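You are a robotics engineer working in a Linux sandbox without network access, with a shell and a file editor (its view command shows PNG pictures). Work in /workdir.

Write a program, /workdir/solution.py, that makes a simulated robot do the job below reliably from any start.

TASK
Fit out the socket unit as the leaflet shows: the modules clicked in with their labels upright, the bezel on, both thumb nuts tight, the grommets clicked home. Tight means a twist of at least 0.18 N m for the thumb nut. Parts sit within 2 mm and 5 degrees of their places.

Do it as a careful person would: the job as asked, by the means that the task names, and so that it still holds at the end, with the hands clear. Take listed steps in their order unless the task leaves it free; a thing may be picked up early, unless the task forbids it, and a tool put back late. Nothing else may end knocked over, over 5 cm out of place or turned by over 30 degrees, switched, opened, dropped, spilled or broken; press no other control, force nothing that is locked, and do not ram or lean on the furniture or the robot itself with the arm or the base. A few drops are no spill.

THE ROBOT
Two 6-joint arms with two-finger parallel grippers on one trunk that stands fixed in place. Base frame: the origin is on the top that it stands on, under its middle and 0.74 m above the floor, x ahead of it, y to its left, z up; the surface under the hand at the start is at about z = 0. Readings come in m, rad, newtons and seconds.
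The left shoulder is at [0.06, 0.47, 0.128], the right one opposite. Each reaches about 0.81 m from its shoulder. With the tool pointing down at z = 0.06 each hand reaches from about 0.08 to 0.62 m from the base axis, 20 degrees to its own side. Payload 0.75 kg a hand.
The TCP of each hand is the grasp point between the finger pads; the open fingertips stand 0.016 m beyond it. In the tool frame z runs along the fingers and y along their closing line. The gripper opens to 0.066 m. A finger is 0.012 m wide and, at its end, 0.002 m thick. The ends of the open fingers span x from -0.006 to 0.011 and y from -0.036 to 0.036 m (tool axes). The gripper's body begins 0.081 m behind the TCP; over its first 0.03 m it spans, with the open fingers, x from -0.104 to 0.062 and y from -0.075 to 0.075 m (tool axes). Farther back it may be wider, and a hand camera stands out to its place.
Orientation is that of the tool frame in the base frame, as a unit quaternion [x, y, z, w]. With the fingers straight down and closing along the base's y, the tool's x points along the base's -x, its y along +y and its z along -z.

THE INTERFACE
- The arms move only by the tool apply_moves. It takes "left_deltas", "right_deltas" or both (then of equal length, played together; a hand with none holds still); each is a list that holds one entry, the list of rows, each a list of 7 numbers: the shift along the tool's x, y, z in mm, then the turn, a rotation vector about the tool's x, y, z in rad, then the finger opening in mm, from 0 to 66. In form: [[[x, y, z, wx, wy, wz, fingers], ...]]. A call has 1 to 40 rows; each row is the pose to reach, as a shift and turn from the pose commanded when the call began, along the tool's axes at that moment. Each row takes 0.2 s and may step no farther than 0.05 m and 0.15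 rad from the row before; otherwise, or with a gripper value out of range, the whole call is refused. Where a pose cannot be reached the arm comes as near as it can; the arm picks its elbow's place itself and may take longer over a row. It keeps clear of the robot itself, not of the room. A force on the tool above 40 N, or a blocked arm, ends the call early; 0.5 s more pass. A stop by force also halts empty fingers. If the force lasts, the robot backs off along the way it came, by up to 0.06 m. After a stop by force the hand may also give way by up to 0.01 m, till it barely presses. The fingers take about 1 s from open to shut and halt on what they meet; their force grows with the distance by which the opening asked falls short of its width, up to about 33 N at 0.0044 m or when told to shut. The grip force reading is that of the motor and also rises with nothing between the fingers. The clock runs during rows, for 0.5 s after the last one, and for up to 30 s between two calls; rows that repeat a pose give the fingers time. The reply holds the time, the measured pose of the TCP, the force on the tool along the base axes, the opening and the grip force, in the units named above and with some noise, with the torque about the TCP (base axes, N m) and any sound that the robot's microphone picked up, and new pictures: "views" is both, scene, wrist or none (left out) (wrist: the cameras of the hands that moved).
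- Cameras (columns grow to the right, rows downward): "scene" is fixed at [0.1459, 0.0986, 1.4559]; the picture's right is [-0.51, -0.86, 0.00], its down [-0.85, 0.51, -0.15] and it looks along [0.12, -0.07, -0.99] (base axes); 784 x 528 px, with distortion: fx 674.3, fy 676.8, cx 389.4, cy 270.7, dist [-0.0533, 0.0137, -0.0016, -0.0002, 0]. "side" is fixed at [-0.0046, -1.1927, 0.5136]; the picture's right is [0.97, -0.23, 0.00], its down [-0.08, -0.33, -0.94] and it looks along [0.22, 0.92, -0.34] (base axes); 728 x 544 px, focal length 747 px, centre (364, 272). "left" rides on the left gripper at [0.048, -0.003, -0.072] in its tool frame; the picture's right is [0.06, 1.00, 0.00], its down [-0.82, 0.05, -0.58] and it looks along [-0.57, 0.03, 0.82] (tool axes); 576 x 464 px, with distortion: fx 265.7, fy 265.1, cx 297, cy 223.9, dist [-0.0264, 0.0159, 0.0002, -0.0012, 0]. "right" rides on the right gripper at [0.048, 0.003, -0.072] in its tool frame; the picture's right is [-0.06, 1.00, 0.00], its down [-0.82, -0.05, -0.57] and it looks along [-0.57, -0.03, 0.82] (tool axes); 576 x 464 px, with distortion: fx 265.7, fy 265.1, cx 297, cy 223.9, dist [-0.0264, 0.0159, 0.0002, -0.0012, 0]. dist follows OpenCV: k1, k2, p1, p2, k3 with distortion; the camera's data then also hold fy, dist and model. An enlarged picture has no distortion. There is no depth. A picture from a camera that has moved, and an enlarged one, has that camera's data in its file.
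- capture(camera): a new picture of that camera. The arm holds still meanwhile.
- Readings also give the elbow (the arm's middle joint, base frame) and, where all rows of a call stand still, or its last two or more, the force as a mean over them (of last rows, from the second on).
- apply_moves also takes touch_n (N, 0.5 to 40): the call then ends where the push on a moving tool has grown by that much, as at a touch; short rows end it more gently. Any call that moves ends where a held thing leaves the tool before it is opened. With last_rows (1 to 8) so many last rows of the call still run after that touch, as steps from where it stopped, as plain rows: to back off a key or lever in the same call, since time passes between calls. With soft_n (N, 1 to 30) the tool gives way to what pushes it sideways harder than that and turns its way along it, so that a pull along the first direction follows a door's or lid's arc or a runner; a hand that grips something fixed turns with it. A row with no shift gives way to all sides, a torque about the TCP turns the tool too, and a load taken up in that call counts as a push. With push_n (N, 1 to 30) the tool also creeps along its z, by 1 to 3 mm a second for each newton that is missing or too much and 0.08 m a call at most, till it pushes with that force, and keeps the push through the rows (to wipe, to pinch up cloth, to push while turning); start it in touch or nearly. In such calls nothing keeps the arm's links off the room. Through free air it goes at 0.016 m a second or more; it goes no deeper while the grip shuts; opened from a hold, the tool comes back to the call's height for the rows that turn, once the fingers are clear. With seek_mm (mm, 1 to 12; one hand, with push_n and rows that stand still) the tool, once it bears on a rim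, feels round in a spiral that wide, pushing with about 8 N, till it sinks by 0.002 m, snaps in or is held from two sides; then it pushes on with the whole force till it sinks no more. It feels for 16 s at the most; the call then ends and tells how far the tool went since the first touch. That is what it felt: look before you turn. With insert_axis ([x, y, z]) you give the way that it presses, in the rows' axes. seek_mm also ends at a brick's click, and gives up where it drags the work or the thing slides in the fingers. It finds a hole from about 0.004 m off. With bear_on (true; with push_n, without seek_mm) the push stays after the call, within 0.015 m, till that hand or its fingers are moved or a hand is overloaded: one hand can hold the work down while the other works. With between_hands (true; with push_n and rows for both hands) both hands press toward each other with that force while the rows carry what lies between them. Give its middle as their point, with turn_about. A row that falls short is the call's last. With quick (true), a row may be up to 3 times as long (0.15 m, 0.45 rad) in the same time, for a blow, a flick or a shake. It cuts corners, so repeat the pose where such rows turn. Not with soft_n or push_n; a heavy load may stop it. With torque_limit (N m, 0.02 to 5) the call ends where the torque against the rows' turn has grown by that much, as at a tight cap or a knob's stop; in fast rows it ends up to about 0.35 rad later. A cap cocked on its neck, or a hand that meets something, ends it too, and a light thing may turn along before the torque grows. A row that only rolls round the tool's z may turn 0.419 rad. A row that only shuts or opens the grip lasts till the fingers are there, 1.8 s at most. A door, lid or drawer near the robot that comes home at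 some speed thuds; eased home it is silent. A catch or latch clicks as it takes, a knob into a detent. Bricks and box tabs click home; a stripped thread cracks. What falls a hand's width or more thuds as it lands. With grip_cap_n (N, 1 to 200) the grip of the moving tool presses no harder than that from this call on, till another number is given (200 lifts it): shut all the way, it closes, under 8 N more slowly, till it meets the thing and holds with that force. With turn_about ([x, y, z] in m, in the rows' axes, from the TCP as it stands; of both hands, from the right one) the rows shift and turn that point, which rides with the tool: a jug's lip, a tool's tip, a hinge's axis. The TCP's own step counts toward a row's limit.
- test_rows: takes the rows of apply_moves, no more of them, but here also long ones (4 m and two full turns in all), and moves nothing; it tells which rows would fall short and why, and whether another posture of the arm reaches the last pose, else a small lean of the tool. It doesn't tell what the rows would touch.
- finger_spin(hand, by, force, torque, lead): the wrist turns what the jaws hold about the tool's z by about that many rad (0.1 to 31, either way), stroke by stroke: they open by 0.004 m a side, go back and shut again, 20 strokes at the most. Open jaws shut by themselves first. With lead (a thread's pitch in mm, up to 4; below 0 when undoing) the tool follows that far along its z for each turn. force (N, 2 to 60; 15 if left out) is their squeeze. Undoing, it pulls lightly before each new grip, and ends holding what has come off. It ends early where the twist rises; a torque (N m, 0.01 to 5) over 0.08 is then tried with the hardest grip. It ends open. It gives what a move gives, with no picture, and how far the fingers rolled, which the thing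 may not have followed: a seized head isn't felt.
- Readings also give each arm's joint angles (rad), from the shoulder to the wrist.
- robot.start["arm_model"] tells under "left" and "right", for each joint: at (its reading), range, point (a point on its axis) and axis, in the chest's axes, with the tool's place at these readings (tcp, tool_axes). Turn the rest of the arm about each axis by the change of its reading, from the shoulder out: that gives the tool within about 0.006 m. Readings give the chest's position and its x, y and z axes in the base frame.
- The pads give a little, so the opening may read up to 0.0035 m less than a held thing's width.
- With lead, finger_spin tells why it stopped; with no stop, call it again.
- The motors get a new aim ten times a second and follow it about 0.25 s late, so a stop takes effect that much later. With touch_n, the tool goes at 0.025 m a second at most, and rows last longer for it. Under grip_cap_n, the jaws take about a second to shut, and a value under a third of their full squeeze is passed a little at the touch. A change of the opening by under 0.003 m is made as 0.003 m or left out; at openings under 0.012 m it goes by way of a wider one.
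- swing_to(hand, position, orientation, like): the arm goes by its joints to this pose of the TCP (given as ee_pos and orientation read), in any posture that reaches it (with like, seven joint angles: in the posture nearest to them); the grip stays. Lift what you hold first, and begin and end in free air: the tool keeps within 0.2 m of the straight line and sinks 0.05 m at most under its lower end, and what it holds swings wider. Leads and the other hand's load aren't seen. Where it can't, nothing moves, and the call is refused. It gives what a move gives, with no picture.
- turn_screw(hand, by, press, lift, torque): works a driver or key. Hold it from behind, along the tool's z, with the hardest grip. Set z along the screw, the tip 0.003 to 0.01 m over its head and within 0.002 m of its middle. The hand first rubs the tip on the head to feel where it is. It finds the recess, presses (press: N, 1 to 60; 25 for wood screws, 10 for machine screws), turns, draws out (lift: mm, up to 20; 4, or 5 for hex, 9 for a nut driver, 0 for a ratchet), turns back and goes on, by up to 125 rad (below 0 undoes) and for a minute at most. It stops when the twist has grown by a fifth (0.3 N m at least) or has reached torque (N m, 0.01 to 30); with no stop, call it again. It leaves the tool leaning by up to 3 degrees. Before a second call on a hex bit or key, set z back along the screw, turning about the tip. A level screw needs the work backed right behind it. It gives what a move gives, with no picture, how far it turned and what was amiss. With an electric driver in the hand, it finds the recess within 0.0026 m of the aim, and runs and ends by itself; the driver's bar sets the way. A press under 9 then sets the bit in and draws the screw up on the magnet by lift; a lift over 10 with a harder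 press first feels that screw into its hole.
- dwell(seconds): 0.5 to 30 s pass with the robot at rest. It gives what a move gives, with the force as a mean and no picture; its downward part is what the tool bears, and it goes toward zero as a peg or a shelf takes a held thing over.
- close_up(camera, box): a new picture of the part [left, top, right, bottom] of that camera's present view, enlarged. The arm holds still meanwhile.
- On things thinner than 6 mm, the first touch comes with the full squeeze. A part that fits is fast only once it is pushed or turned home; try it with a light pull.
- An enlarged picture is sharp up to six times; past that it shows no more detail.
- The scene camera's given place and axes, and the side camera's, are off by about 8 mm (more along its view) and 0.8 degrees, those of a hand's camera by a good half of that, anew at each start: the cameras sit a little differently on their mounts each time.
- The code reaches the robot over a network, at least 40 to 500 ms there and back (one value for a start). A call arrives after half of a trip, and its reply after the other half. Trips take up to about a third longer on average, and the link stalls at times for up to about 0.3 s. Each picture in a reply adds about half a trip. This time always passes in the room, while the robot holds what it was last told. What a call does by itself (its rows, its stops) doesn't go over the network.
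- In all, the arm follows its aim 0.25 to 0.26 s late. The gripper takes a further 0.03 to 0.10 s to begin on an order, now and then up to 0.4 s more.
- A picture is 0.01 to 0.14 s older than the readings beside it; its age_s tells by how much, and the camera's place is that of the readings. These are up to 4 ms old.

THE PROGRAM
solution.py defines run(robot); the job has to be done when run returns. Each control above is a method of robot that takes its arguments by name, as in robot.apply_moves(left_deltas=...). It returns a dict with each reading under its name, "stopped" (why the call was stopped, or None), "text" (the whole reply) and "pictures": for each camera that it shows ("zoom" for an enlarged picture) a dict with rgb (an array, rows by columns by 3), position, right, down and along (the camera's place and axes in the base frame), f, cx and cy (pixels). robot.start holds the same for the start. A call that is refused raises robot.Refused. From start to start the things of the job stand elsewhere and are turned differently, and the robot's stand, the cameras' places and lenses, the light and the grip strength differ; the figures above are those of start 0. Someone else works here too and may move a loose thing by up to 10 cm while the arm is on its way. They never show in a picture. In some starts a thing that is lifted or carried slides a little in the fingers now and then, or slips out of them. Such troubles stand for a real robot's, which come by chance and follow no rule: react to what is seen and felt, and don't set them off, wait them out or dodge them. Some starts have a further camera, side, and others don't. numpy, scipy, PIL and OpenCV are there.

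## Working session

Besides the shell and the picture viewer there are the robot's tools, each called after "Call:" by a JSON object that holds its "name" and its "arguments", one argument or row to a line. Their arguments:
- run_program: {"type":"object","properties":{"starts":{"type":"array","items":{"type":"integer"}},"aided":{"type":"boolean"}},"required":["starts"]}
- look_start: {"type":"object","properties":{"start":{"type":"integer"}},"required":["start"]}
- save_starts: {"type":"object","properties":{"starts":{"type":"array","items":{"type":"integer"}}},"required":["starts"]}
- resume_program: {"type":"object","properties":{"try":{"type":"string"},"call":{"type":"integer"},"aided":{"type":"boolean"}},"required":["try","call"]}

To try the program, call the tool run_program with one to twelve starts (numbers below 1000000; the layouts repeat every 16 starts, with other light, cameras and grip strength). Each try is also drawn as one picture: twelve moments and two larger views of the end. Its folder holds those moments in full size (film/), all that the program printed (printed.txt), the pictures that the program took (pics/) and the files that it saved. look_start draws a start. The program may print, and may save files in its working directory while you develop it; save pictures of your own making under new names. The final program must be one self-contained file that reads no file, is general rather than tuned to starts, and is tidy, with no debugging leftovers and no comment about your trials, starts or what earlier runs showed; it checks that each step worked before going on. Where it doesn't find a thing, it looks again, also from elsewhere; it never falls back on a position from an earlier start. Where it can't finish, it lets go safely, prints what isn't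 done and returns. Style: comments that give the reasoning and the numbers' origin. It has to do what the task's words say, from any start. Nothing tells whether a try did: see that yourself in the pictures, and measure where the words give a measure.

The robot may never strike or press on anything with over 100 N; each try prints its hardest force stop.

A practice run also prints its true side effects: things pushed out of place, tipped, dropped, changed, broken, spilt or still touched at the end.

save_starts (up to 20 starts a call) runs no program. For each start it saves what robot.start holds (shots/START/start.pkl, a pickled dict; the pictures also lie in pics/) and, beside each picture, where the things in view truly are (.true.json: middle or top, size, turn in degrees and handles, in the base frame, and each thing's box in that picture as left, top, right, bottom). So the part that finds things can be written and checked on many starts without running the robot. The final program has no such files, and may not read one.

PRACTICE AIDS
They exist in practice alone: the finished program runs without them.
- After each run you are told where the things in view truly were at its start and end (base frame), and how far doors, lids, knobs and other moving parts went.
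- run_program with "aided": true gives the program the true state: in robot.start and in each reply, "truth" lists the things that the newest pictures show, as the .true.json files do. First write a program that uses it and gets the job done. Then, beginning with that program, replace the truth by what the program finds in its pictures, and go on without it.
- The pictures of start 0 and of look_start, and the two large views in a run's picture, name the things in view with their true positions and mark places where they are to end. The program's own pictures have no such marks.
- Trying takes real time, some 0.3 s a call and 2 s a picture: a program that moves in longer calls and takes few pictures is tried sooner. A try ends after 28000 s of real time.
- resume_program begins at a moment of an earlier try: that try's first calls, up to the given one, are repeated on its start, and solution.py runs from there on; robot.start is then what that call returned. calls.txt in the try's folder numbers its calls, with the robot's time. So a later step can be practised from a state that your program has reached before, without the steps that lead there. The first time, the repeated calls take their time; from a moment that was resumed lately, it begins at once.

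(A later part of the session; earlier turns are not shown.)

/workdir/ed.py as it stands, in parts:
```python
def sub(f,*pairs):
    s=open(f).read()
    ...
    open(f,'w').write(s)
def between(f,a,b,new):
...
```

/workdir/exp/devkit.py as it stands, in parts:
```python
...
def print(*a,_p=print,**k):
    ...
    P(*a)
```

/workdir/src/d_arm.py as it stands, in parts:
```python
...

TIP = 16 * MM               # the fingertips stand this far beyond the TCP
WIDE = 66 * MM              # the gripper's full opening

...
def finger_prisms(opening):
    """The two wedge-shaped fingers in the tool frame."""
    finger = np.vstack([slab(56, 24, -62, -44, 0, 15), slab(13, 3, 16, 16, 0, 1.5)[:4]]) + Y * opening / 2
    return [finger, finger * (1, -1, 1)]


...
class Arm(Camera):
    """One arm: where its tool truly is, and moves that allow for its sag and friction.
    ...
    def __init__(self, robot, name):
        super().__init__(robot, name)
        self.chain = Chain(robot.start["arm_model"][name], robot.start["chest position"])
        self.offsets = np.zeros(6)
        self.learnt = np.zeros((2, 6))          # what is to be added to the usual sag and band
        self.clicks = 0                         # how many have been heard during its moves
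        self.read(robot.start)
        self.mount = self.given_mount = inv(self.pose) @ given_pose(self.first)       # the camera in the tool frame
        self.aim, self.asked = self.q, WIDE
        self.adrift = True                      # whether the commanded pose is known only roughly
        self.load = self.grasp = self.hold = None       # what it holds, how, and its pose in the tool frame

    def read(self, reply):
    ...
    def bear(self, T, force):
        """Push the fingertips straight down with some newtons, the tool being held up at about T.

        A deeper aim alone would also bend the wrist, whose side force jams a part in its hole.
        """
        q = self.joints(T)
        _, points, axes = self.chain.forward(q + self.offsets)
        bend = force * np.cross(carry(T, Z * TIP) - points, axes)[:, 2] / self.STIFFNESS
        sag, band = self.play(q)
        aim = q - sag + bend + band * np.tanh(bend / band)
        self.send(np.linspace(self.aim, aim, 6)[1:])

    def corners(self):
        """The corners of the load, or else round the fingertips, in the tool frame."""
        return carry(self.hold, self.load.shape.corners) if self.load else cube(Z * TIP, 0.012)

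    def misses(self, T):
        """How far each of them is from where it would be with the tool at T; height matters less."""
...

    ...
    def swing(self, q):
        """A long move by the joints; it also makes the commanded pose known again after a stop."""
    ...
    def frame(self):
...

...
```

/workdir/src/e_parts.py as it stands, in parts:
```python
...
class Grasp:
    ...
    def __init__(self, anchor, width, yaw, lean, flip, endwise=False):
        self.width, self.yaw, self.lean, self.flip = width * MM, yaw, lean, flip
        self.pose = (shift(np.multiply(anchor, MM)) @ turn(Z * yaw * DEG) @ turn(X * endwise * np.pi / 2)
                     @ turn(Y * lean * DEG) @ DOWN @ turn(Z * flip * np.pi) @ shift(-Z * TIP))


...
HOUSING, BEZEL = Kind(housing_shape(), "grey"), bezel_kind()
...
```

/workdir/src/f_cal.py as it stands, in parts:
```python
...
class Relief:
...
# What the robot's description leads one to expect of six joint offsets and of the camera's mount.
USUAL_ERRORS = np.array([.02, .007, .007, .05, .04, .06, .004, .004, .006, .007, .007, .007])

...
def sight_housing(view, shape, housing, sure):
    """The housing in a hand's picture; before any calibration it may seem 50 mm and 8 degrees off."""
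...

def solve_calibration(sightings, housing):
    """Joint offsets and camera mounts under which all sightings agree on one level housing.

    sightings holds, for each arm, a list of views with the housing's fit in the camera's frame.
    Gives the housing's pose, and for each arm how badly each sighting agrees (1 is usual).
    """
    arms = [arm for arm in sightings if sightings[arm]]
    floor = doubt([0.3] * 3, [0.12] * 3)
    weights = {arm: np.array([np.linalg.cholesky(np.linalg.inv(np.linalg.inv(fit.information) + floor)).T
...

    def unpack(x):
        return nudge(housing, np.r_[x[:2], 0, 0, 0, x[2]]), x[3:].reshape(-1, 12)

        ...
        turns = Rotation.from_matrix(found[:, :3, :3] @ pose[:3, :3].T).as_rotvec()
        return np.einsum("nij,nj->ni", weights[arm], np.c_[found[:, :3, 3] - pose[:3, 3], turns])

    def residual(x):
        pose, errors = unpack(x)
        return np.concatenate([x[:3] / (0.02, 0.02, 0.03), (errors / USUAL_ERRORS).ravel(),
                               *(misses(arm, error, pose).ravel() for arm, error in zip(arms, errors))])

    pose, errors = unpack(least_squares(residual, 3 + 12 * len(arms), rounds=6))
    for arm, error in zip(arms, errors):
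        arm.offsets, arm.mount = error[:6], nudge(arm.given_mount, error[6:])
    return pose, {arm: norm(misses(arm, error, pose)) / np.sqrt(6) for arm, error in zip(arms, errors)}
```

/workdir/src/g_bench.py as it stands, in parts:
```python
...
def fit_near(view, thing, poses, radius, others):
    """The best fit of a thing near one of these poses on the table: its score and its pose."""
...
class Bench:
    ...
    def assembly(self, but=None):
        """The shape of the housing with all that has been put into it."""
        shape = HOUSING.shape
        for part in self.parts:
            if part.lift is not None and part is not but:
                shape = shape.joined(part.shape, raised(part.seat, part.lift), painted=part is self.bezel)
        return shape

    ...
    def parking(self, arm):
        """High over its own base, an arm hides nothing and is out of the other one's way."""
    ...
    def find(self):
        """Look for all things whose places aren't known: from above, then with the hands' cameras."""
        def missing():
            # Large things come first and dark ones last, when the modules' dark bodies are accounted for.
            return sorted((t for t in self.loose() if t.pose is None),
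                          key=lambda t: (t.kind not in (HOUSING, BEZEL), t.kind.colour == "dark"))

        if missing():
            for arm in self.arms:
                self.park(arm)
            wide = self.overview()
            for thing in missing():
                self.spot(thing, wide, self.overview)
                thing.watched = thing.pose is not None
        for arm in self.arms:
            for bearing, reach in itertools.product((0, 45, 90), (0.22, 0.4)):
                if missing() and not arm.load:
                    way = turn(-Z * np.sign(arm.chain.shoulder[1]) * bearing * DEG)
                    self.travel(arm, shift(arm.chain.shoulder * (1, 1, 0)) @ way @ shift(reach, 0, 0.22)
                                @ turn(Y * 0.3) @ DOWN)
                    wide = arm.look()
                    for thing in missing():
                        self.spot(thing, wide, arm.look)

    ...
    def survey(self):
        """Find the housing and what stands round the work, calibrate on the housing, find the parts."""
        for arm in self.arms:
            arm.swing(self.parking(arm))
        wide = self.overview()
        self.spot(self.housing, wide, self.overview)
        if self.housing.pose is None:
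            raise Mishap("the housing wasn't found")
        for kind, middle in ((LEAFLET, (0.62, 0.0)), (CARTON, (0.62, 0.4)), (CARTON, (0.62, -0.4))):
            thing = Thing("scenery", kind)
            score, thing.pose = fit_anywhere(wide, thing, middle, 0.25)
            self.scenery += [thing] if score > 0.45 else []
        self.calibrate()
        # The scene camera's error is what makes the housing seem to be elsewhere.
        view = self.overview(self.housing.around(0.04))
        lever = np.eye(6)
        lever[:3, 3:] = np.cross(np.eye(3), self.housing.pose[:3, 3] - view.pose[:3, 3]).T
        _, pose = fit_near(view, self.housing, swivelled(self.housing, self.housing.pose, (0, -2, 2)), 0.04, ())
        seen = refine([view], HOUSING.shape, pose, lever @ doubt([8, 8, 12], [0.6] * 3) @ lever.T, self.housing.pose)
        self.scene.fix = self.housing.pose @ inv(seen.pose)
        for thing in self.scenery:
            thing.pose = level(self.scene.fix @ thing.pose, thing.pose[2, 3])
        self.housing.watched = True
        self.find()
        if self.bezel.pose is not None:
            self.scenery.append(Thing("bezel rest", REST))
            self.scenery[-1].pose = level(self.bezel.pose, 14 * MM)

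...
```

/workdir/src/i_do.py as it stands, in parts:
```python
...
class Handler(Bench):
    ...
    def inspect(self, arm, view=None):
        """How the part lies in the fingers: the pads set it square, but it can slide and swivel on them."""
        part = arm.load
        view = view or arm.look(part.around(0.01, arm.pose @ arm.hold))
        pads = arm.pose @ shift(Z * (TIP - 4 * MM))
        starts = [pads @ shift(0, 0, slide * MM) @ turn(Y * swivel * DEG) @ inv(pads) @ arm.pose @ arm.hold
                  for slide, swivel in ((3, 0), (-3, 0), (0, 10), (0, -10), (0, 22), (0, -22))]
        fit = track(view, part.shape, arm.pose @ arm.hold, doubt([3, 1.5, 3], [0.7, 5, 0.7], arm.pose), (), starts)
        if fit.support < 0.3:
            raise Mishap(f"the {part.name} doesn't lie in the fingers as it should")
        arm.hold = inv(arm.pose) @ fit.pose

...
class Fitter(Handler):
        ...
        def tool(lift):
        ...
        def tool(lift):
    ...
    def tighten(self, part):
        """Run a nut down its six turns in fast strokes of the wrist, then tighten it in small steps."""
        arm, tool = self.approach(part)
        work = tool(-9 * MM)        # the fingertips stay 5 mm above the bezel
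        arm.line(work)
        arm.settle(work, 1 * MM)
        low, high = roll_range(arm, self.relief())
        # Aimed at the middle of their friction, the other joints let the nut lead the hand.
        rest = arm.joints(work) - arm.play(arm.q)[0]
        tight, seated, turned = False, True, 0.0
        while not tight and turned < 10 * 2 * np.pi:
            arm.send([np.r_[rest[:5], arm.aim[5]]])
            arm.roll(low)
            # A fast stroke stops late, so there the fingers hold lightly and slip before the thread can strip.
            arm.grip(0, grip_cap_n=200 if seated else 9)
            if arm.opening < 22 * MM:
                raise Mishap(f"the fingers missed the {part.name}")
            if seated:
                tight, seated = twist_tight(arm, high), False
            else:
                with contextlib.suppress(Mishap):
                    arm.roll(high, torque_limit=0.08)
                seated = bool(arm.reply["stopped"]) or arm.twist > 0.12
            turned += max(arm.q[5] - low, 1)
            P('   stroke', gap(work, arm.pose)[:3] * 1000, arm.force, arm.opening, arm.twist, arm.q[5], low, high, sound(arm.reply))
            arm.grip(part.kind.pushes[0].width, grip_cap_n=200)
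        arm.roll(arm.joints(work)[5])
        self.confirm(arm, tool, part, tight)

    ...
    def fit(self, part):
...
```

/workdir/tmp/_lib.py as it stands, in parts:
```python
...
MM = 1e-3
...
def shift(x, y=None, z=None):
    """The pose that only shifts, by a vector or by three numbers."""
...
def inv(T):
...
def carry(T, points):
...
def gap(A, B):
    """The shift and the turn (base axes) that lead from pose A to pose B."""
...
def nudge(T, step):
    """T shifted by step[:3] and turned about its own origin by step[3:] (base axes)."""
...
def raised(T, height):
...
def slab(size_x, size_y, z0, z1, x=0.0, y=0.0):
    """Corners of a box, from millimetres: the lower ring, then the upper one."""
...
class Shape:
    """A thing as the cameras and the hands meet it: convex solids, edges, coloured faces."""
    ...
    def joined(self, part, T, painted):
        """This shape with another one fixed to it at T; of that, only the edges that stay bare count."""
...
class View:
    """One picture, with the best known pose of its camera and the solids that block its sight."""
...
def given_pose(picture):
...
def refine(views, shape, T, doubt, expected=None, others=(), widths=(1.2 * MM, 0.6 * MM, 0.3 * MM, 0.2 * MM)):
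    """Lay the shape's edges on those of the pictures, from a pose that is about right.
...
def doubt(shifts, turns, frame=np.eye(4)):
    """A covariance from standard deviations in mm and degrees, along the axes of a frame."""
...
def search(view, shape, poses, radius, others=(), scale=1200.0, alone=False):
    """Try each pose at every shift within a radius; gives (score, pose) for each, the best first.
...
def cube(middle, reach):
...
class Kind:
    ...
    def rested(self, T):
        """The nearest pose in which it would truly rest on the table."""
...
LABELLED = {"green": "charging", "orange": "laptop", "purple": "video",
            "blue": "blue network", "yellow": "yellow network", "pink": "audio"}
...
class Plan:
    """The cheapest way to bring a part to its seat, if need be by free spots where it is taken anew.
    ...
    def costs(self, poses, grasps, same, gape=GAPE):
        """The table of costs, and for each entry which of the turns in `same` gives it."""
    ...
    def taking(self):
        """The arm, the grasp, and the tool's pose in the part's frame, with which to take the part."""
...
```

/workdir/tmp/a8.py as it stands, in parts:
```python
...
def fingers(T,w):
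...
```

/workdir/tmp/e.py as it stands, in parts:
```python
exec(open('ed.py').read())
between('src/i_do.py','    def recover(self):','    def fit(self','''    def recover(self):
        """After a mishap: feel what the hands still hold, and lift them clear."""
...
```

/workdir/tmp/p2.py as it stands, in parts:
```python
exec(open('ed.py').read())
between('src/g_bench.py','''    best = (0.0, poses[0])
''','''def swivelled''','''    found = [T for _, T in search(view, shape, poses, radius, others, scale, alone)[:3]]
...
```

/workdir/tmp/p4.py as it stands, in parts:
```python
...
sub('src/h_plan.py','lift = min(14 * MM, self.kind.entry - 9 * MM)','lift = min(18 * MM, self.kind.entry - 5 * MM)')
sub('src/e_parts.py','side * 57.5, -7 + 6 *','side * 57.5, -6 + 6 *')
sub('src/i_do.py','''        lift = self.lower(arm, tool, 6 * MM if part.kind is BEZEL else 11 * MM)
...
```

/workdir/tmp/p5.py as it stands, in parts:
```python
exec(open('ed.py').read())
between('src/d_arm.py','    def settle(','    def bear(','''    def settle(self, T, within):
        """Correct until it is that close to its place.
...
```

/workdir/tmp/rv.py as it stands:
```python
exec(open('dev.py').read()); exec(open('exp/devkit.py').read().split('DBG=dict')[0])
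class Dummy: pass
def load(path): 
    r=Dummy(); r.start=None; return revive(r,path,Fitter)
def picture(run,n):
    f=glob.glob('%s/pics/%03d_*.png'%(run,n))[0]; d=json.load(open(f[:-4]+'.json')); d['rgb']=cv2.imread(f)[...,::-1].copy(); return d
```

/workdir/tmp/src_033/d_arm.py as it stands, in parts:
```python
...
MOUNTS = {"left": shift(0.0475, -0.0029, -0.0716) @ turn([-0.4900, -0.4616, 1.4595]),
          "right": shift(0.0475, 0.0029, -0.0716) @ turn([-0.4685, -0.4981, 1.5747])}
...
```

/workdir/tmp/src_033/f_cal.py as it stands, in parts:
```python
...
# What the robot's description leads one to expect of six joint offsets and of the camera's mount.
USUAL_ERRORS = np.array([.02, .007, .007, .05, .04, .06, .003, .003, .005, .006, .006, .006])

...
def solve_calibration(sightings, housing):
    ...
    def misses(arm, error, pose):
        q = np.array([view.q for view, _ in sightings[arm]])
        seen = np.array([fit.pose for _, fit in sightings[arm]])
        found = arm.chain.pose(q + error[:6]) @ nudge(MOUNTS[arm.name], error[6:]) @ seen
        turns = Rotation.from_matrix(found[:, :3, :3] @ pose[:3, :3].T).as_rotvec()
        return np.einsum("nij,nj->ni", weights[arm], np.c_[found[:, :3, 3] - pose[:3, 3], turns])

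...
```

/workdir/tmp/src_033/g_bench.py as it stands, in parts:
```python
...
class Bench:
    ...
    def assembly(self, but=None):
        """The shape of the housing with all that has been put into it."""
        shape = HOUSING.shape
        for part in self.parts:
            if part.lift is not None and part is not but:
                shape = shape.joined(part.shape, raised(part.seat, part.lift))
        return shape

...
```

```bash
cd /workdir; grep -n "TIP\b" src/*.py; python - <<'E'
exec(open('ed.py').read())
f='src/d_arm.py'
between(f,"TIP = 16 * MM","WIDE =","TIPS = np.array([3, 0, 16]) * MM        # the point between the fingertips, in the tool frame\n")
sub(f,"WIDE = 66 * MM              # the","WIDE = 66 * MM                          # the")
sub(f,"np.vstack([slab(56, 24, -62, -44, 0, 15), slab(13, 3, 16, 16, 0, 1.5)[:4]])","np.vstack([slab(52, 24, -62, -44, 3, 15), slab(12, 3, 16, 16, 3, 1.5)[:4]])",
"carry(T, Z * TIP)","carry(T, TIPS)","cube(Z * TIP, 0.012)","cube(TIPS, 0.012)")
sub('src/e_parts.py',"shift(-Z * TIP)","shift(-TIPS)")
sub('src/i_do.py',"shift(Z * (TIP - 4 * MM))","shift(TIPS - Z * 4 * MM)",
"        work = tool(-9 * MM)        # the fingertips stay 5 mm above the bezel\n",
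"        work = tool(-9 * MM) @ shift(TIPS * X)      # 5 mm above the bezel, the wrist's axis on the stud\n")
f='src/f_cal.py'
between(f,"def solve_calibration","    def unpack",'''def sight_fingers(arm):
    """Where the fingers seem to be in the first picture, which tells how the camera sits on the hand."""
    # The last 30 mm of a finger, as measured in the pictures; three of its edges stand out on the table.
    end = np.vstack([slab(22.4, 10, -14, -14, 4.4, 5)[:4], slab(10.1, 1, 16, 16, 3.3, 0.5)[:4]]) + Y * arm.opening / 2
    ends = [end, end * (1, -1, 1)]
    shape = Shape(ends, [(end[a], end[b]) for end in ends for a, b in ((4, 5), (0, 4), (2, 6))], step=2 * MM)
    view = View(arm.first, arm.mount, gains=arm.gains)
    starts = [shift(depth * MM * view.pose[:3, 2]) for depth in range(-20, 21, 2)]
    return max((refine([view], shape, T, camera_doubt(view, np.zeros(3), [4, 4, 7], 0.5), np.eye(4))
                for _, T in search(view, shape, starts, 0.015, scale=3000)[:3]), key=lambda fit: fit.support)


def camera_doubt(view, point, shifts, degrees):
    """The doubt about a thing at a point that comes of such errors in the camera's pose."""
    lever = np.eye(6)
    lever[:3, 3:] = np.cross(np.eye(3), point - view.pose[:3, 3]).T
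    return lever @ doubt(shifts, [degrees] * 3, view.pose) @ lever.T


def weight_of(fit):
    """What scales a fit's errors to standard deviations; no fit is trusted beyond 0.3 mm and 0.12 degrees."""
    return np.linalg.cholesky(np.linalg.inv(np.linalg.inv(fit.information) + doubt([0.3] * 3, [0.12] * 3))).T


def solve_calibration(sightings, housing):
    """Joint offsets and camera mounts under which all sightings agree on one level housing.

    sightings holds, for each arm, a list of views with the housing's fit in the camera's frame.
    Gives the housing's pose, and for each arm how badly each sighting agrees (1 is usual).
    """
    arms = [arm for arm in sightings if sightings[arm]]
    weights = {arm: np.array([weight_of(fit) for _, fit in sightings[arm]]) for arm in arms}

''')
between(f,"    def residual(x):\n        pose, errors","    pose, errors = unpack(least",'''    def misfit(arm, error):
        seen = arm.given_mount @ inv(nudge(arm.given_mount, error[6:]))
        return weight_of(arm.fingers) @ gap(arm.fingers.pose, seen) * (arm.fingers.support > 0.55)

    def residual(x):
        pose, errors = unpack(x)
        return np.concatenate([x[:3] / (0.02, 0.02, 0.03), (errors / USUAL_ERRORS).ravel(),
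                               *(misses(arm, error, pose).ravel() for arm, error in zip(arms, errors)),
                               *map(misfit, arms, errors)])

''')
f='src/g_bench.py'
between(f,"        lever = np.eye(6)","        _, pose = fit_near(view, self.housing","")
sub(f,"        seen = refine([view], HOUSING.shape, pose, lever @ doubt([8, 8, 12], [0.6] * 3) @ lever.T, self.housing.pose)",
"        seen = refine([view], HOUSING.shape, pose, camera_doubt(view, pose[:3, 3], [8, 8, 12], 0.6), self.housing.pose)")
sub(f,'''        for arm in self.arms:
            arm.swing(self.parking(arm))
        wide''','''        for arm in self.arms:
            arm.fingers = sight_fingers(arm)
            arm.swing(self.parking(arm))
        wide''')
sub('src/d_arm.py',"        self.aim, self.asked = self.q, WIDE\n","        self.fingers = None                     # their fit in the first picture\n        self.aim, self.asked = self.q, WIDE\n")
E
cat > tmp/cal2.py <<'E'
exec(open('tmp/rv.py').read())
def pic(run,n):
    f=glob.glob('%s/pics/%03d_*.png'%(run,n))[0]; d=json.load(open(f[:-4]+'.json')); d['rgb']=cv2.imread(f)[...,::-1].copy(); return d
for run in sys.argv[1:]:
    run='runs/'+run; b=load(run+'/state_s.pkl'); log=pickle.load(open(run+'/log.pkl','rb'))
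    files=sorted(glob.glob(run+'/pics/*.json')); files=[f for f in files if '/000_' not in f and 'true' not in f]
    calls=[(n,k['camera']) for n,(name,k,r,dt) in enumerate(log) if name in('capture','close_up')]
    assert len(files)==len(calls),(len(files),len(calls))
    S={a:[] for a in b.arms}; H=b.housing.pose
    for a in b.arms:
        m,o=a.mount,a.offsets; a.read(b.robot.first); a.offsets=0*o; a.given_mount=a.mount=inv(a.pose)@given_pose(a.first); a.fingers=sight_fingers(a); a.mount,a.offsets=m,o
    for f,(n,cam) in zip(files,calls):
        if cam=='scene': continue
        a=b.arms[cam=='right']; a.read(log[n-1][2])
        if len(S[a])==9: continue
        v=a.view(pic(run,int(os.path.basename(f)[:3]))); fit=sight_housing(v,HOUSING.shape,H,True); fit.pose=inv(v.pose)@fit.pose; S[a].append((v,fit))
    truth=[t for t in b.robot.first['truth'] if 'housing' in t['name']][0]['centre']
    for use in (0,1):
        for a in b.arms: a.sup=getattr(a,'sup',a.fingers.support); a.fingers.support=a.sup*use
        P_,m=solve_calibration(S,H); S2={a:[s for s,x in zip(S[a],m[a]) if x<2.5] for a in S}; P_,m=solve_calibration(S2,P_)
        print(run,use,(P_[:2,3]-truth[:2])*1000)
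        for a in b.arms: print('   ','%.2f'%a.sup,np.array(m[a]),a.offsets*1000,(carry(a.given_mount@inv(a.mount),TIPS)-carry(a.fingers.pose,TIPS))*1000)
E
timeout 500 python tmp/cal2.py 034_start53 034_start46 034_start47 034_start61
```

```text
src/d_arm.py:5:TIP = 16 * MM               # the fingertips stand this far beyond the TCP
src/d_arm.py:176:        bend = force * np.cross(carry(T, Z * TIP) - points, axes)[:, 2] / self.STIFFNESS
src/d_arm.py:183:        return carry(self.hold, self.load.shape.corners) if self.load else cube(Z * TIP, 0.012)
src/e_parts.py:22:                     @ turn(Y * lean * DEG) @ DOWN @ turn(Z * flip * np.pi) @ shift(-Z * TIP))
src/i_do.py:77:        pads = arm.pose @ shift(Z * (TIP - 4 * MM))
runs/034_start53 0 [-6.05 -3.07]
    0.74 [1.82 1.65 1.85 2.09 2.11 1.97 1.5  0.92] [-20.32  11.69 -12.47  52.76  25.71  21.46] [ 0.35 -0.48 -2.45]
    0.81 [2.36 1.8  1.43 1.89 2.13 2.38] [  48.74   15.94   -3.91 -125.36   10.57  -35.71] [-0.54  0.82 -0.4 ]
runs/034_start53 1 [-7.81 -1.69]
    0.74 [1.58 1.28 1.45 1.85 1.83 1.38 0.97 0.64] [-22.68  11.93 -10.9   52.57  27.4   24.69] [ 0.22 -0.2  -1.22]
    0.81 [2.87 1.5  2.01 2.87] [  52.77   19.16   -8.85 -124.38   14.32  -25.85] [-0.22  0.05 -0.36]
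runs/034_start46 0 [-7.98 -1.07]
    0.84 [1.5  0.85 1.04 1.95 1.43 2.06 0.97 0.96] [-9.63  1.99  0.12 14.24 34.78  7.85] [ 0.15  0.02 -0.46]
    0.82 [1.15 1.39 2.2  1.43 1.12 1.37 0.43] [ 27.74  11.64  -4.25 -76.22  26.6  -51.48] [-0.2   0.48 -0.99]
runs/034_start46 1 [-7.8  -1.08]
    0.84 [1.47 0.88 1.1  1.89 1.59 2.03 1.04 1.01] [-9.15  2.51 -0.19 14.09 34.95  6.93] [ 0.21 -0.04 -0.34]
    0.82 [1.03 1.2  2.42 1.5  1.04 1.4  0.57] [ 27.72  13.24  -5.87 -76.44  27.41 -46.41] [-0.1   0.25 -0.52]
runs/034_start47 0 [-3.55 -1.06]
    0.79 [1.45 1.31 1.   1.14 2.33 0.68 0.88 0.68 1.74] [-19.59   0.67   1.23  23.58 -15.75 -93.86] [-0.21  0.06  0.1 ]
    0.84 [1.01 1.44 1.58 1.25 1.1  2.25 1.04 1.76 2.31] [  7.33  -5.07   5.05 -26.57   9.19   7.85] [ 0.01 -0.5  -0.54]
runs/034_start47 1 [-3.71 -1.11]
    0.79 [1.55 1.31 0.97 1.1  2.37 0.63 0.86 0.75 1.72] [-19.93   0.61   1.22  23.55 -15.74 -90.34] [-0.09  0.04  0.07]
    0.84 [0.94 1.57 1.67 1.48 1.28 2.12 0.89 1.54 2.25] [  7.63  -4.81   4.93 -26.7    9.4    0.25] [-0.1  -0.18 -0.4 ]
runs/034_start61 0 [7.86 2.83]
    0.80 [0.89 1.94 1.89 0.74 2.06 1.35 1.49 1.27 1.42] [ 21.12  -5.93  12.27 -27.74 -21.21 -39.46] [0.02 0.69 0.94]
    0.75 [1.66 1.42 1.42 1.11 1.7  1.95 2.28 2.18 1.63] [-32.97  -7.28   3.66  86.36 -20.14 -55.37] [-0.82 -0.1   0.39]
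runs/034_start61 1 [7.96 2.79]
    0.80 [0.79 1.93 1.91 0.68 2.16 1.35 1.71 1.12 1.39] [ 21.28  -6.32  12.31 -27.7  -21.27 -41.22] [0.05 0.43 0.71]
    0.75 [1.78 1.57 1.52 1.11 1.75 1.91 2.14 2.04 1.69] [-33.16  -7.65   3.89  86.3  -20.22 -61.24] [-0.54 -0.04  0.29]
```

```bash
cd /workdir; cp tmp/src_033/f_cal.py src/f_cal.py; cp tmp/src_033/g_bench.py src/g_bench.py; python - <<'E'
exec(open('ed.py').read())
f='src/f_cal.py'
sub(f,"nudge(MOUNTS[arm.name], error[6:])","nudge(arm.given_mount, error[6:])",
 ".003, .003, .005, .006, .006, .006]",".004, .004, .006, .007, .007, .007]")
sub('src/g_bench.py',"shape.joined(part.shape, raised(part.seat, part.lift))","shape.joined(part.shape, raised(part.seat, part.lift), painted=part is self.bezel)")
sub('src/d_arm.py',"        self.fingers = None                     # their fit in the first picture\n","")
E
cat > tmp/pall.py <<'E'
exec(open('tmp/rv.py').read())
from multiprocessing import Pool
Arm.allows=lambda s,T,o: True
F={}
for f in sorted(glob.glob('runs/0[23]*/state_s.pkl')): F[int(f.split('start')[1].split('/')[0])%16]=f
def job(k):
    b=load(F[k]); out=[]
    for p in b.parts:
        t=time.process_time()
        try:
            pl=Plan(b,p); arm,g,way=pl.taking(); pose=p.kind.rested(p.pose)
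            c=pl.costs([pose],[g],p.kind.same)[0][0,b.arms.index(arm),0]
            n=np.isfinite(pl.costs([pose],p.kind.grasps,p.kind.same)[0]).sum()
            out.append('%s %s/%d/%d%s c%.1f n%d'%(p.name[:3]+p.name.split()[-1][:3],arm.name[0],g.yaw,g.lean,'E' if g.width==.039 else '',c,n))
        except Mishap as m: out.append(p.name+' FAIL!!!!')
        p.lift=0.; b.housing.shape=b.assembly()
    return '%d: '%k+' | '.join(out)
with Pool(8) as P_:
    for s in P_.map(job,sorted(F)): print(s)
E
nproc; OMP_NUM_THREADS=1 timeout 560 python tmp/pall.py
```

```text
2
0: firmod l/0/12 c0.1 n32 | secmod l/0/0 c0.0 n26 | swimod l/90/0 c0.0 n25 | chamod r/0/-57 c0.9 n16 | lapmod r/0/-57 c0.2 n13 | vidmod l/0/-62 c0.1 n17 | blumod r/0/-57 c0.1 n19 | yelmod r/0/-57 c0.2 n19 | audmod r/0/-62 c0.1 n8 | bezbez r/0/0 c0.0 n43 | firnut r/0/0 c0.4 n14 | secnut r/0/0 c0.4 n14 | firgro l/0/-22 c0.1 n16 | secgro l/0/0 c0.0 n28
1: firmod l/0/0 c0.0 n50 | secmod l/0/-12 c0.0 n48 | swimod l/0/-22 c0.1 n39 | chamod r/0/-57 c0.2 n13 | lapmod r/0/-90 c0.0 n14 | vidmod l/0/-90E c0.1 n13 | blumod r/0/-90E c0.1 n9 | yelmod r/0/-75E c0.1 n4 | audmod r/0/-62 c0.2 n21 | bezbez r/0/0 c0.0 n62 | firnut r/0/0 c0.4 n14 | secnut r/0/0 c0.4 n14 | firgro l/0/-12 c0.4 n18 | secgro r/0/22 c0.3 n30
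2: firmod l/0/0 c0.0 n32 | secmod l/0/0 c0.0 n16 | swimod l/0/0 c0.0 n32 | chamod r/0/-62 c0.5 n18 | lapmod r/0/-62 c0.1 n19 | vidmod l/0/-62 c0.1 n12 | blumod r/0/-90 c0.0 n16 | yelmod r/0/-62 c0.1 n18 | audmod r/0/-48 c0.6 n17 | bezbez l/0/0 c0.0 n55 | firnut r/0/0 c0.4 n14 | secnut r/0/-12 c0.4 n14 | firgro l/0/0 c0.0 n18 | secgro l/0/0 c0.0 n18
3: firmod l/0/0 c0.0 n46 | secmod l/90/0 c0.0 n32 | swimod l/0/-12 c0.1 n18 | chamod r/0/-62 c0.1 n14 | lapmod r/0/-62 c0.2 n17 | vidmod l/0/-48 c0.6 n21 | blumod r/0/-90E c0.0 n10 | yelmod r/0/-57 c0.2 n20 | audmod r/0/-57 c0.1 n18 | bezbez l/0/0 c0.0 n59 | firnut r/0/0 c0.4 n14 | secnut r/0/0 c0.4 n18 | firgro l/0/0 c0.0 n30 | secgro l/0/32 c0.2 n18
4: firmod l/0/0 c0.0 n40 | secmod l/0/0 c0.0 n40 | swimod l/0/0 c0.0 n21 | chamod r/0/-62 c0.2 n21 | lapmod r/0/-75E c0.0 n7 | vidmod l/0/-57 c1.0 n15 | blumod r/0/-62 c0.1 n16 | yelmod l/0/-62 c0.2 n24 | audmod r/0/-57 c0.1 n17 | bezbez r/0/0 c0.0 n73 | firnut r/0/-12 c0.4 n14 | secnut r/0/0 c0.4 n18 | firgro l/0/0 c0.0 n18 | secgro l/0/0 c0.0 n18
5: firmod l/0/32 c0.5 n42 | secmod l/0/22 c0.1 n26 | swimod r/0/0 c0.3 n44 | chamod r/0/-90E c0.0 n13 | lapmod r/0/-90 c0.0 n10 | vidmod l/0/-90E c0.0 n15 | blumod r/0/-62 c0.1 n11 | yelmod r/0/-57 c0.1 n14 | audmod r/0/-57 c0.2 n10 | bezbez r/0/0 c0.0 n57 | firnut r/0/0 c0.4 n14 | secnut r/0/0 c0.4 n14 | firgro r/0/22 c0.0 n30 | secgro l/0/0 c0.0 n36
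6: firmod l/0/0 c0.0 n32 | secmod l/0/0 c0.0 n34 | swimod l/0/0 c0.0 n26 | chamod r/0/-57 c0.1 n16 | lapmod r/0/-90 c0.0 n12 | vidmod l/0/-90E c0.1 n7 | blumod r/0/-62 c0.6 n18 | yelmod r/0/-57 c0.1 n16 | audmod r/0/-105E c0.1 n8 | bezbez l/0/0 c0.0 n50 | firnut r/0/-12 c0.4 n14 | secnut r/0/0 c0.4 n14 | firgro l/0/0 c0.0 n18 | secgro l/0/12 c0.0 n18
7: firmod l/0/0 c0.0 n34 | secmod l/0/0 c0.0 n36 | swimod l/0/0 c0.0 n24 | chamod r/0/-75E c0.1 n13 | lapmod r/0/-90E c0.0 n16 | vidmod l/0/-62 c0.4 n12 | blumod r/0/-57 c0.2 n21 | yelmod r/0/-57 c0.2 n21 | audmod r/0/-75E c0.1 n13 | bezbez l/0/0 c0.1 n58 | firnut r/0/0 c0.4 n18 | secnut r/0/0 c0.4 n14 | firgro l/0/0 c0.0 n18 | secgro l/0/0 c0.0 n18
8: firmod l/0/0 c0.0 n32 | secmod l/0/0 c0.0 n34 | swimod l/0/0 c0.0 n15 | chamod r/0/-57 c0.2 n17 | lapmod r/0/-90E c0.0 n14 | vidmod l/0/-90E c0.0 n11 | blumod r/0/-57 c0.2 n20 | yelmod r/0/-62 c0.2 n10 | audmod r/0/-90E c0.0 n15 | bezbez l/0/0 c0.0 n66 | firnut r/0/0 c0.4 n16 | secnut r/0/-12 c0.4 n14 | firgro l/0/0 c0.0 n18 | secgro l/0/0 c0.0 n18
9: firmod l/0/0 c0.0 n40 | secmod l/0/0 c0.0 n54 | swimod l/90/0 c0.0 n36 | chamod r/0/-57 c0.2 n18 | lapmod r/0/-90E c0.0 n8 | vidmod l/0/-62 c0.8 n12 | blumod r/0/-62 c0.1 n10 | yelmod r/0/-57 c0.1 n20 | audmod r/0/-90E c0.0 n7 | bezbez l/0/0 c0.0 n78 | firnut r/0/-12 c0.4 n14 | secnut r/0/0 c0.4 n14 | firgro l/0/0 c0.0 n18 | secgro l/0/22 c0.1 n18
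10: firmod l/0/0 c0.0 n34 | secmod l/0/0 c0.0 n30 | swimod l/0/0 c0.0 n25 | chamod r/0/-62 c0.2 n18 | lapmod r/0/-62 c0.1 n16 | vidmod l/0/-90E c0.0 n11 | blumod r/0/-48 c0.5 n19 | yelmod r/0/-105E c0.0 n4 | audmod r/0/-57 c0.1 n15 | bezbez r/0/0 c0.0 n89 | firnut r/0/0 c0.4 n14 | secnut r/0/0 c0.4 n14 | first grommet FAIL!!!! | secgro l/0/0 c0.0 n18
11: firmod l/0/0 c0.0 n34 | secmod l/0/0 c0.0 n28 | swimod l/0/0 c0.0 n37 | chamod r/0/-90E c0.0 n12 | lapmod r/0/-57 c0.1 n17 | vidmod l/0/-62 c0.3 n22 | blumod r/0/-90E c0.0 n12 | yelmod r/0/-90E c0.0 n14 | audmod r/0/-57 c0.1 n22 | bezbez l/0/0 c0.0 n50 | firnut r/0/0 c0.4 n16 | secnut r/0/0 c0.4 n14 | firgro l/0/0 c0.0 n18 | secgro l/0/0 c0.0 n18
12: firmod r/0/-12 c0.1 n52 | secmod l/0/32 c0.1 n38 | swimod l/0/0 c0.0 n15 | chamod r/0/-90E c0.0 n5 | lapmod r/0/-62 c0.1 n6 | vidmod l/0/-57 c0.2 n21 | blumod r/0/-62 c1.1 n10 | yelmod r/0/-62 c0.1 n15 | audmod r/0/-90 c0.0 n9 | bezbez r/0/0 c0.0 n65 | firnut r/0/0 c0.4 n14 | secnut r/0/0 c0.4 n16 | firgro r/0/0 c0.0 n34 | secgro l/0/0 c0.0 n18
13: firmod l/0/0 c0.0 n34 | secmod l/0/0 c0.0 n38 | swimod l/0/0 c0.0 n37 | chamod r/0/-75E c0.0 n14 | lapmod r/0/-75E c0.2 n14 | vidmod l/0/-62 c0.1 n18 | blumod r/0/-62 c1.0 n12 | yelmod r/0/-90 c0.0 n16 | audmod r/0/-57 c0.1 n16 | bezbez r/0/0 c0.0 n62 | firnut r/0/0 c0.4 n14 | secnut r/0/0 c0.4 n14 | firgro l/0/0 c0.0 n18 | secgro l/0/-22 c0.0 n22
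14: firmod l/0/0 c0.0 n38 | second mains module FAIL!!!! | swimod l/0/0 c0.0 n32 | chamod l/0/-57 c1.5 n22 | lapmod r/0/-90E c0.1 n11 | vidmod l/0/-90E c0.0 n12 | blumod r/0/-62 c0.1 n13 | yelmod r/0/-57 c0.2 n18 | audmod r/0/-57 c0.1 n20 | bezbez l/0/0 c0.0 n109 | firnut l/0/0 c0.8 n16 | secnut r/0/0 c0.5 n14 | firgro l/0/0 c0.0 n28 | secgro l/0/0 c0.0 n18
15: firmod l/0/0 c0.0 n38 | secmod l/0/0 c0.0 n40 | swimod l/0/0 c0.0 n17 | chamod r/0/-62 c0.7 n18 | lapmod r/0/-90E c0.0 n12 | vidmod l/0/-90E c0.0 n17 | blumod r/0/-57 c0.1 n5 | yelmod r/0/-57 c0.1 n13 | audmod r/0/-90 c0.0 n14 | bezbez l/0/0 c0.0 n91 | firnut r/0/-32 c1.4 n8 | secnut r/0/0 c1.2 n14 | firgro l/0/0 c0.0 n18 | secgro l/0/12 c0.0 n16
```

```bash
cd /workdir; cat tmp/top.py; timeout 200 python tmp/p1.py runs/033_start58/state_s.pkl 12; timeout 200 python tmp/p1.py runs/034_start46/state_s.pkl 1; python tools_mont.py tmp/m.png 2 1 shots/14/pics/000_side.png shots/10/pics/000_side.png shots/14/pics/000_scene.png shots/10/pics/000_scene.png
```

```text
exec(open('tmp/rv.py').read())
run=sys.argv[1]; b=load(run+'/'+sys.argv[2])
fs=sorted(glob.glob(run+'/pics/*_scene.png'),key=lambda f:int(f.split('/')[-1].split('_')[0])); f=fs[int(sys.argv[3])]
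v=b.scene.view(picture(run,int(f.split('/')[-1].split('_')[0]))); im=canvas(v,2)
for t in b.known(): overlay(v,t.shape,t.pose,2,im)
cv2.imwrite('tmp/m.png',im[60:1000,300:1500])
runs/033_start58/state_s.pkl first grommet [0.01 0.17 0.01] [-0.  0. -1.] housing [0.17 0.05 0.04]
 take 0 [(0, 150, 0, 0.2), (0, -150, 0, 0.1), (0, 150, 1, 0.1), (0, -150, 1, 0.2), (0, 180, 0, 0.0), (0, 180, 1, 0.0)]
 take 1 [(0, 150, 0, 0.1), (0, -150, 1, 0.1)]
 fin 0 [(0, 0, 0, 0.0), (0, 0, 1, 0.0), (0, 12, 0, 0.5), (0, -12, 0, 0.5), (0, 12, 1, 0.5), (0, -12, 1, 0.5), (0, 22, 0, 0.9), (0, -22, 0, 0.9), (0, 22, 1, 0.9), (0, -22, 1, 0.9), (0, 32, 0, 1.4), (0, -32, 0, 1.5), (0, 32, 1, 1.5), (0, -32, 1, 1.4)]
 fin 1 [(0, 22, 0, 1.2), (0, -22, 0, 0.9), (0, 22, 1, 0.9), (0, -22, 1, 1.2), (0, 32, 0, 1.5), (0, -32, 0, 1.4), (0, 32, 1, 1.4), (0, -32, 1, 1.5)]
  outlook 0 0 [14  8] 0
  outlook 20 20 [18 18] 0
  outlook 280 244 [32 32] 0
[(True, False, array([ 0.49,  0.03, -0.01]), -92), (False, True, array([0.58, 0.44, 0.09]), 88), (False, True, array([ 0.58, -0.42,  0.09]), 92), (False, False, array([ 0.38, -0.02,  0.01]), -93)]
runs/034_start46/state_s.pkl second mains module [0.51 0.24 0.02] [0. 0. 1.] housing [0.12 0.07 0.04]
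 take 0 []
 take 1 []
 fin 0 [(0, 0, 0, 0.0), (0, 0, 1, 0.0), (0, 12, 0, 0.5), (0, -12, 0, 0.5), (0, 12, 1, 0.5), (0, -12, 1, 0.5), (0, 22, 0, 0.9), (0, -22, 0, 0.9), (0, 22, 1, 0.9), (0, -22, 1, 0.9), (0, 32, 0, 1.4), (0, -32, 0, 1.8), (0, 32, 1, 1.8), (0, -32, 1, 1.4), (90, 0, 0, 0.0), (90, 0, 1, 0.0), (90, 12, 0, 0.5), (90, -12, 0, 0.5), (90, 12, 1, 0.5), (90, -12, 1, 0.5), (90, 22, 0, 1.0), (90, -22, 0, 1.0), (90, 22, 1, 1.0), (90, -22, 1, 1.0), (90, 32, 0, 1.4), (90, -32, 0, 1.5), (90, 32, 1, 1.5), (90, -32, 1, 1.4)]
 fin 1 [(0, 0, 0, 0.0), (0, 0, 1, 0.0), (0, -12, 0, 0.5), (0, 12, 1, 0.5), (0, 22, 0, 1.6), (0, -22, 0, 0.9), (0, 22, 1, 0.9), (0, -22, 1, 1.6), (0, 32, 0, 2.0), (0, -32, 0, 1.5), (0, 32, 1, 1.5), (0, -32, 1, 2.0), (90, 0, 0, 0.0), (90, 0, 1, 0.0), (90, 12, 0, 0.5), (90, -12, 0, 0.5), (90, 12, 1, 0.5), (90, -12, 1, 0.5), (90, 22, 0, 1.2), (90, -22, 0, 1.0), (90, 22, 1, 1.0), (90, -22, 1, 1.2), (90, -32, 0, 1.5), (90, 32, 1, 1.5)]
  outlook 0 0 [28 24] 0
  outlook 204 204 [40 40] 0
  outlook 816 770 [80 80] 0
[(True, False, array([ 0.52, -0.05,  0.  ]), -80), (False, True, array([0.62, 0.43, 0.11]), 87), (False, True, array([ 0.62, -0.43,  0.1 ]), 92), (False, False, array([ 0.33, -0.05,  0.01]), -92)]
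```

View /workdir/tmp/m.png

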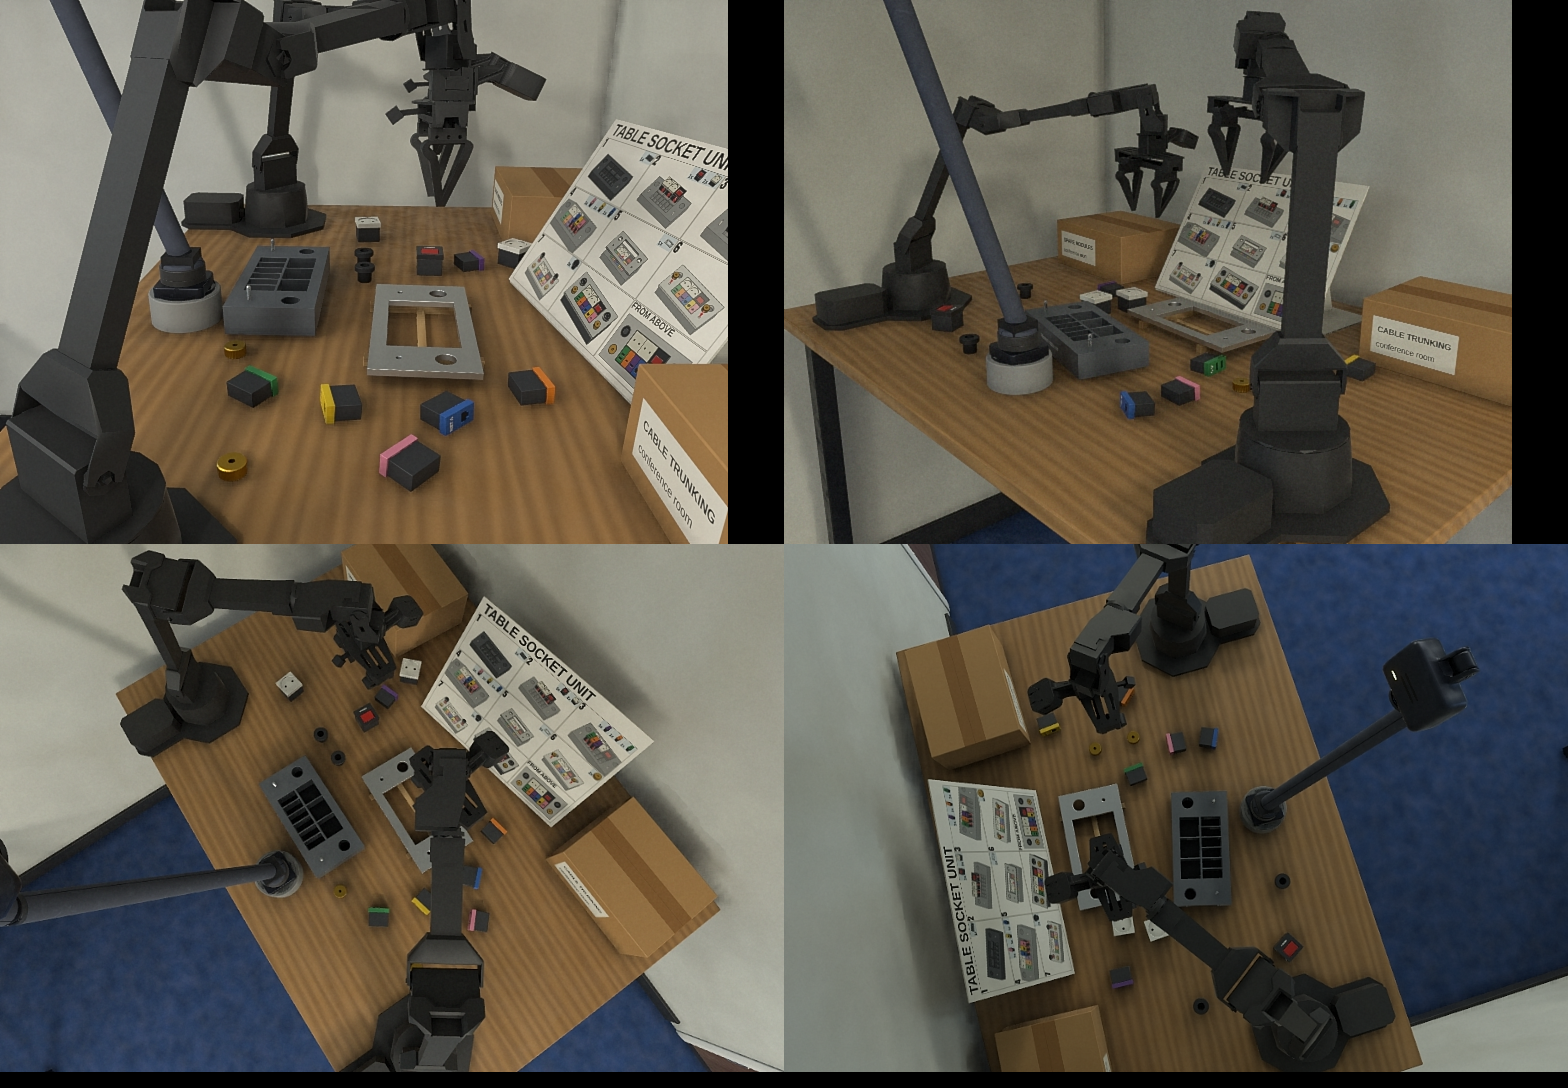

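```bash
cd /workdir; python - <<'E'
import json,glob,collections
for k in range(16):
    T={}
    for f in glob.glob('/workdir/shots/%d/pics/*.true.json'%k):
        d=json.load(open(f))
        for t in (d if isinstance(d,list) else d.get('things',d)): T[(t['name'],tuple(t['centre']))]=t
    print(k,len(T),[(n[0].split()[-1][:4] if 'module' not in n[0] else n[0][:4],t['tilt']) for n,t in T.items() if t['tilt'] not in(0,87) or (t['tilt']==0 and n[0].split()[0] in('charging','laptop','video','network','audio'))])
E
cat > tmp/rests.py <<'E'
exec(open('tmp/rv.py').read())
for f in sorted(glob.glob('runs/0[23]*/state_s.pkl')):
    b=load(f); print(f,[(p.name[:3]+p.name.split()[-1][:3],int(np.argmax([r[2,:3]@p.pose[2,:3] for r in p.kind.rests]))) for p in b.parts if int(np.argmax([r[2,:3]@p.pose[2,:3] for r in p.kind.rests]))!=(p.kind.colour in LABELLED) and not(p.kind.colour in LABELLED and abs(p.pose[2,0])>.9)])
E
python tmp/rests.py
```

```text
0 16 []
1 16 []
2 16 []
3 16 []
4 16 []
5 16 []
6 16 []
7 16 []
8 16 []
9 16 []
10 16 []
11 16 []
12 16 []
13 16 []
14 16 []
15 16 []
runs/029_start48/state_s.pkl []
runs/029_start49/state_s.pkl []
runs/029_start50/state_s.pkl []
runs/029_start51/state_s.pkl []
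runs/029_start52/state_s.pkl []
runs/033_start54/state_s.pkl []
runs/033_start55/state_s.pkl []
runs/033_start56/state_s.pkl []
runs/033_start57/state_s.pkl []
runs/033_start58/state_s.pkl [('firgro', 2)]
runs/033_start59/state_s.pkl []
runs/033_start60/state_s.pkl []
runs/033_start61/state_s.pkl []
runs/034_start46/state_s.pkl []
runs/034_start47/state_s.pkl []
runs/034_start53/state_s.pkl []
runs/034_start61/state_s.pkl []
```

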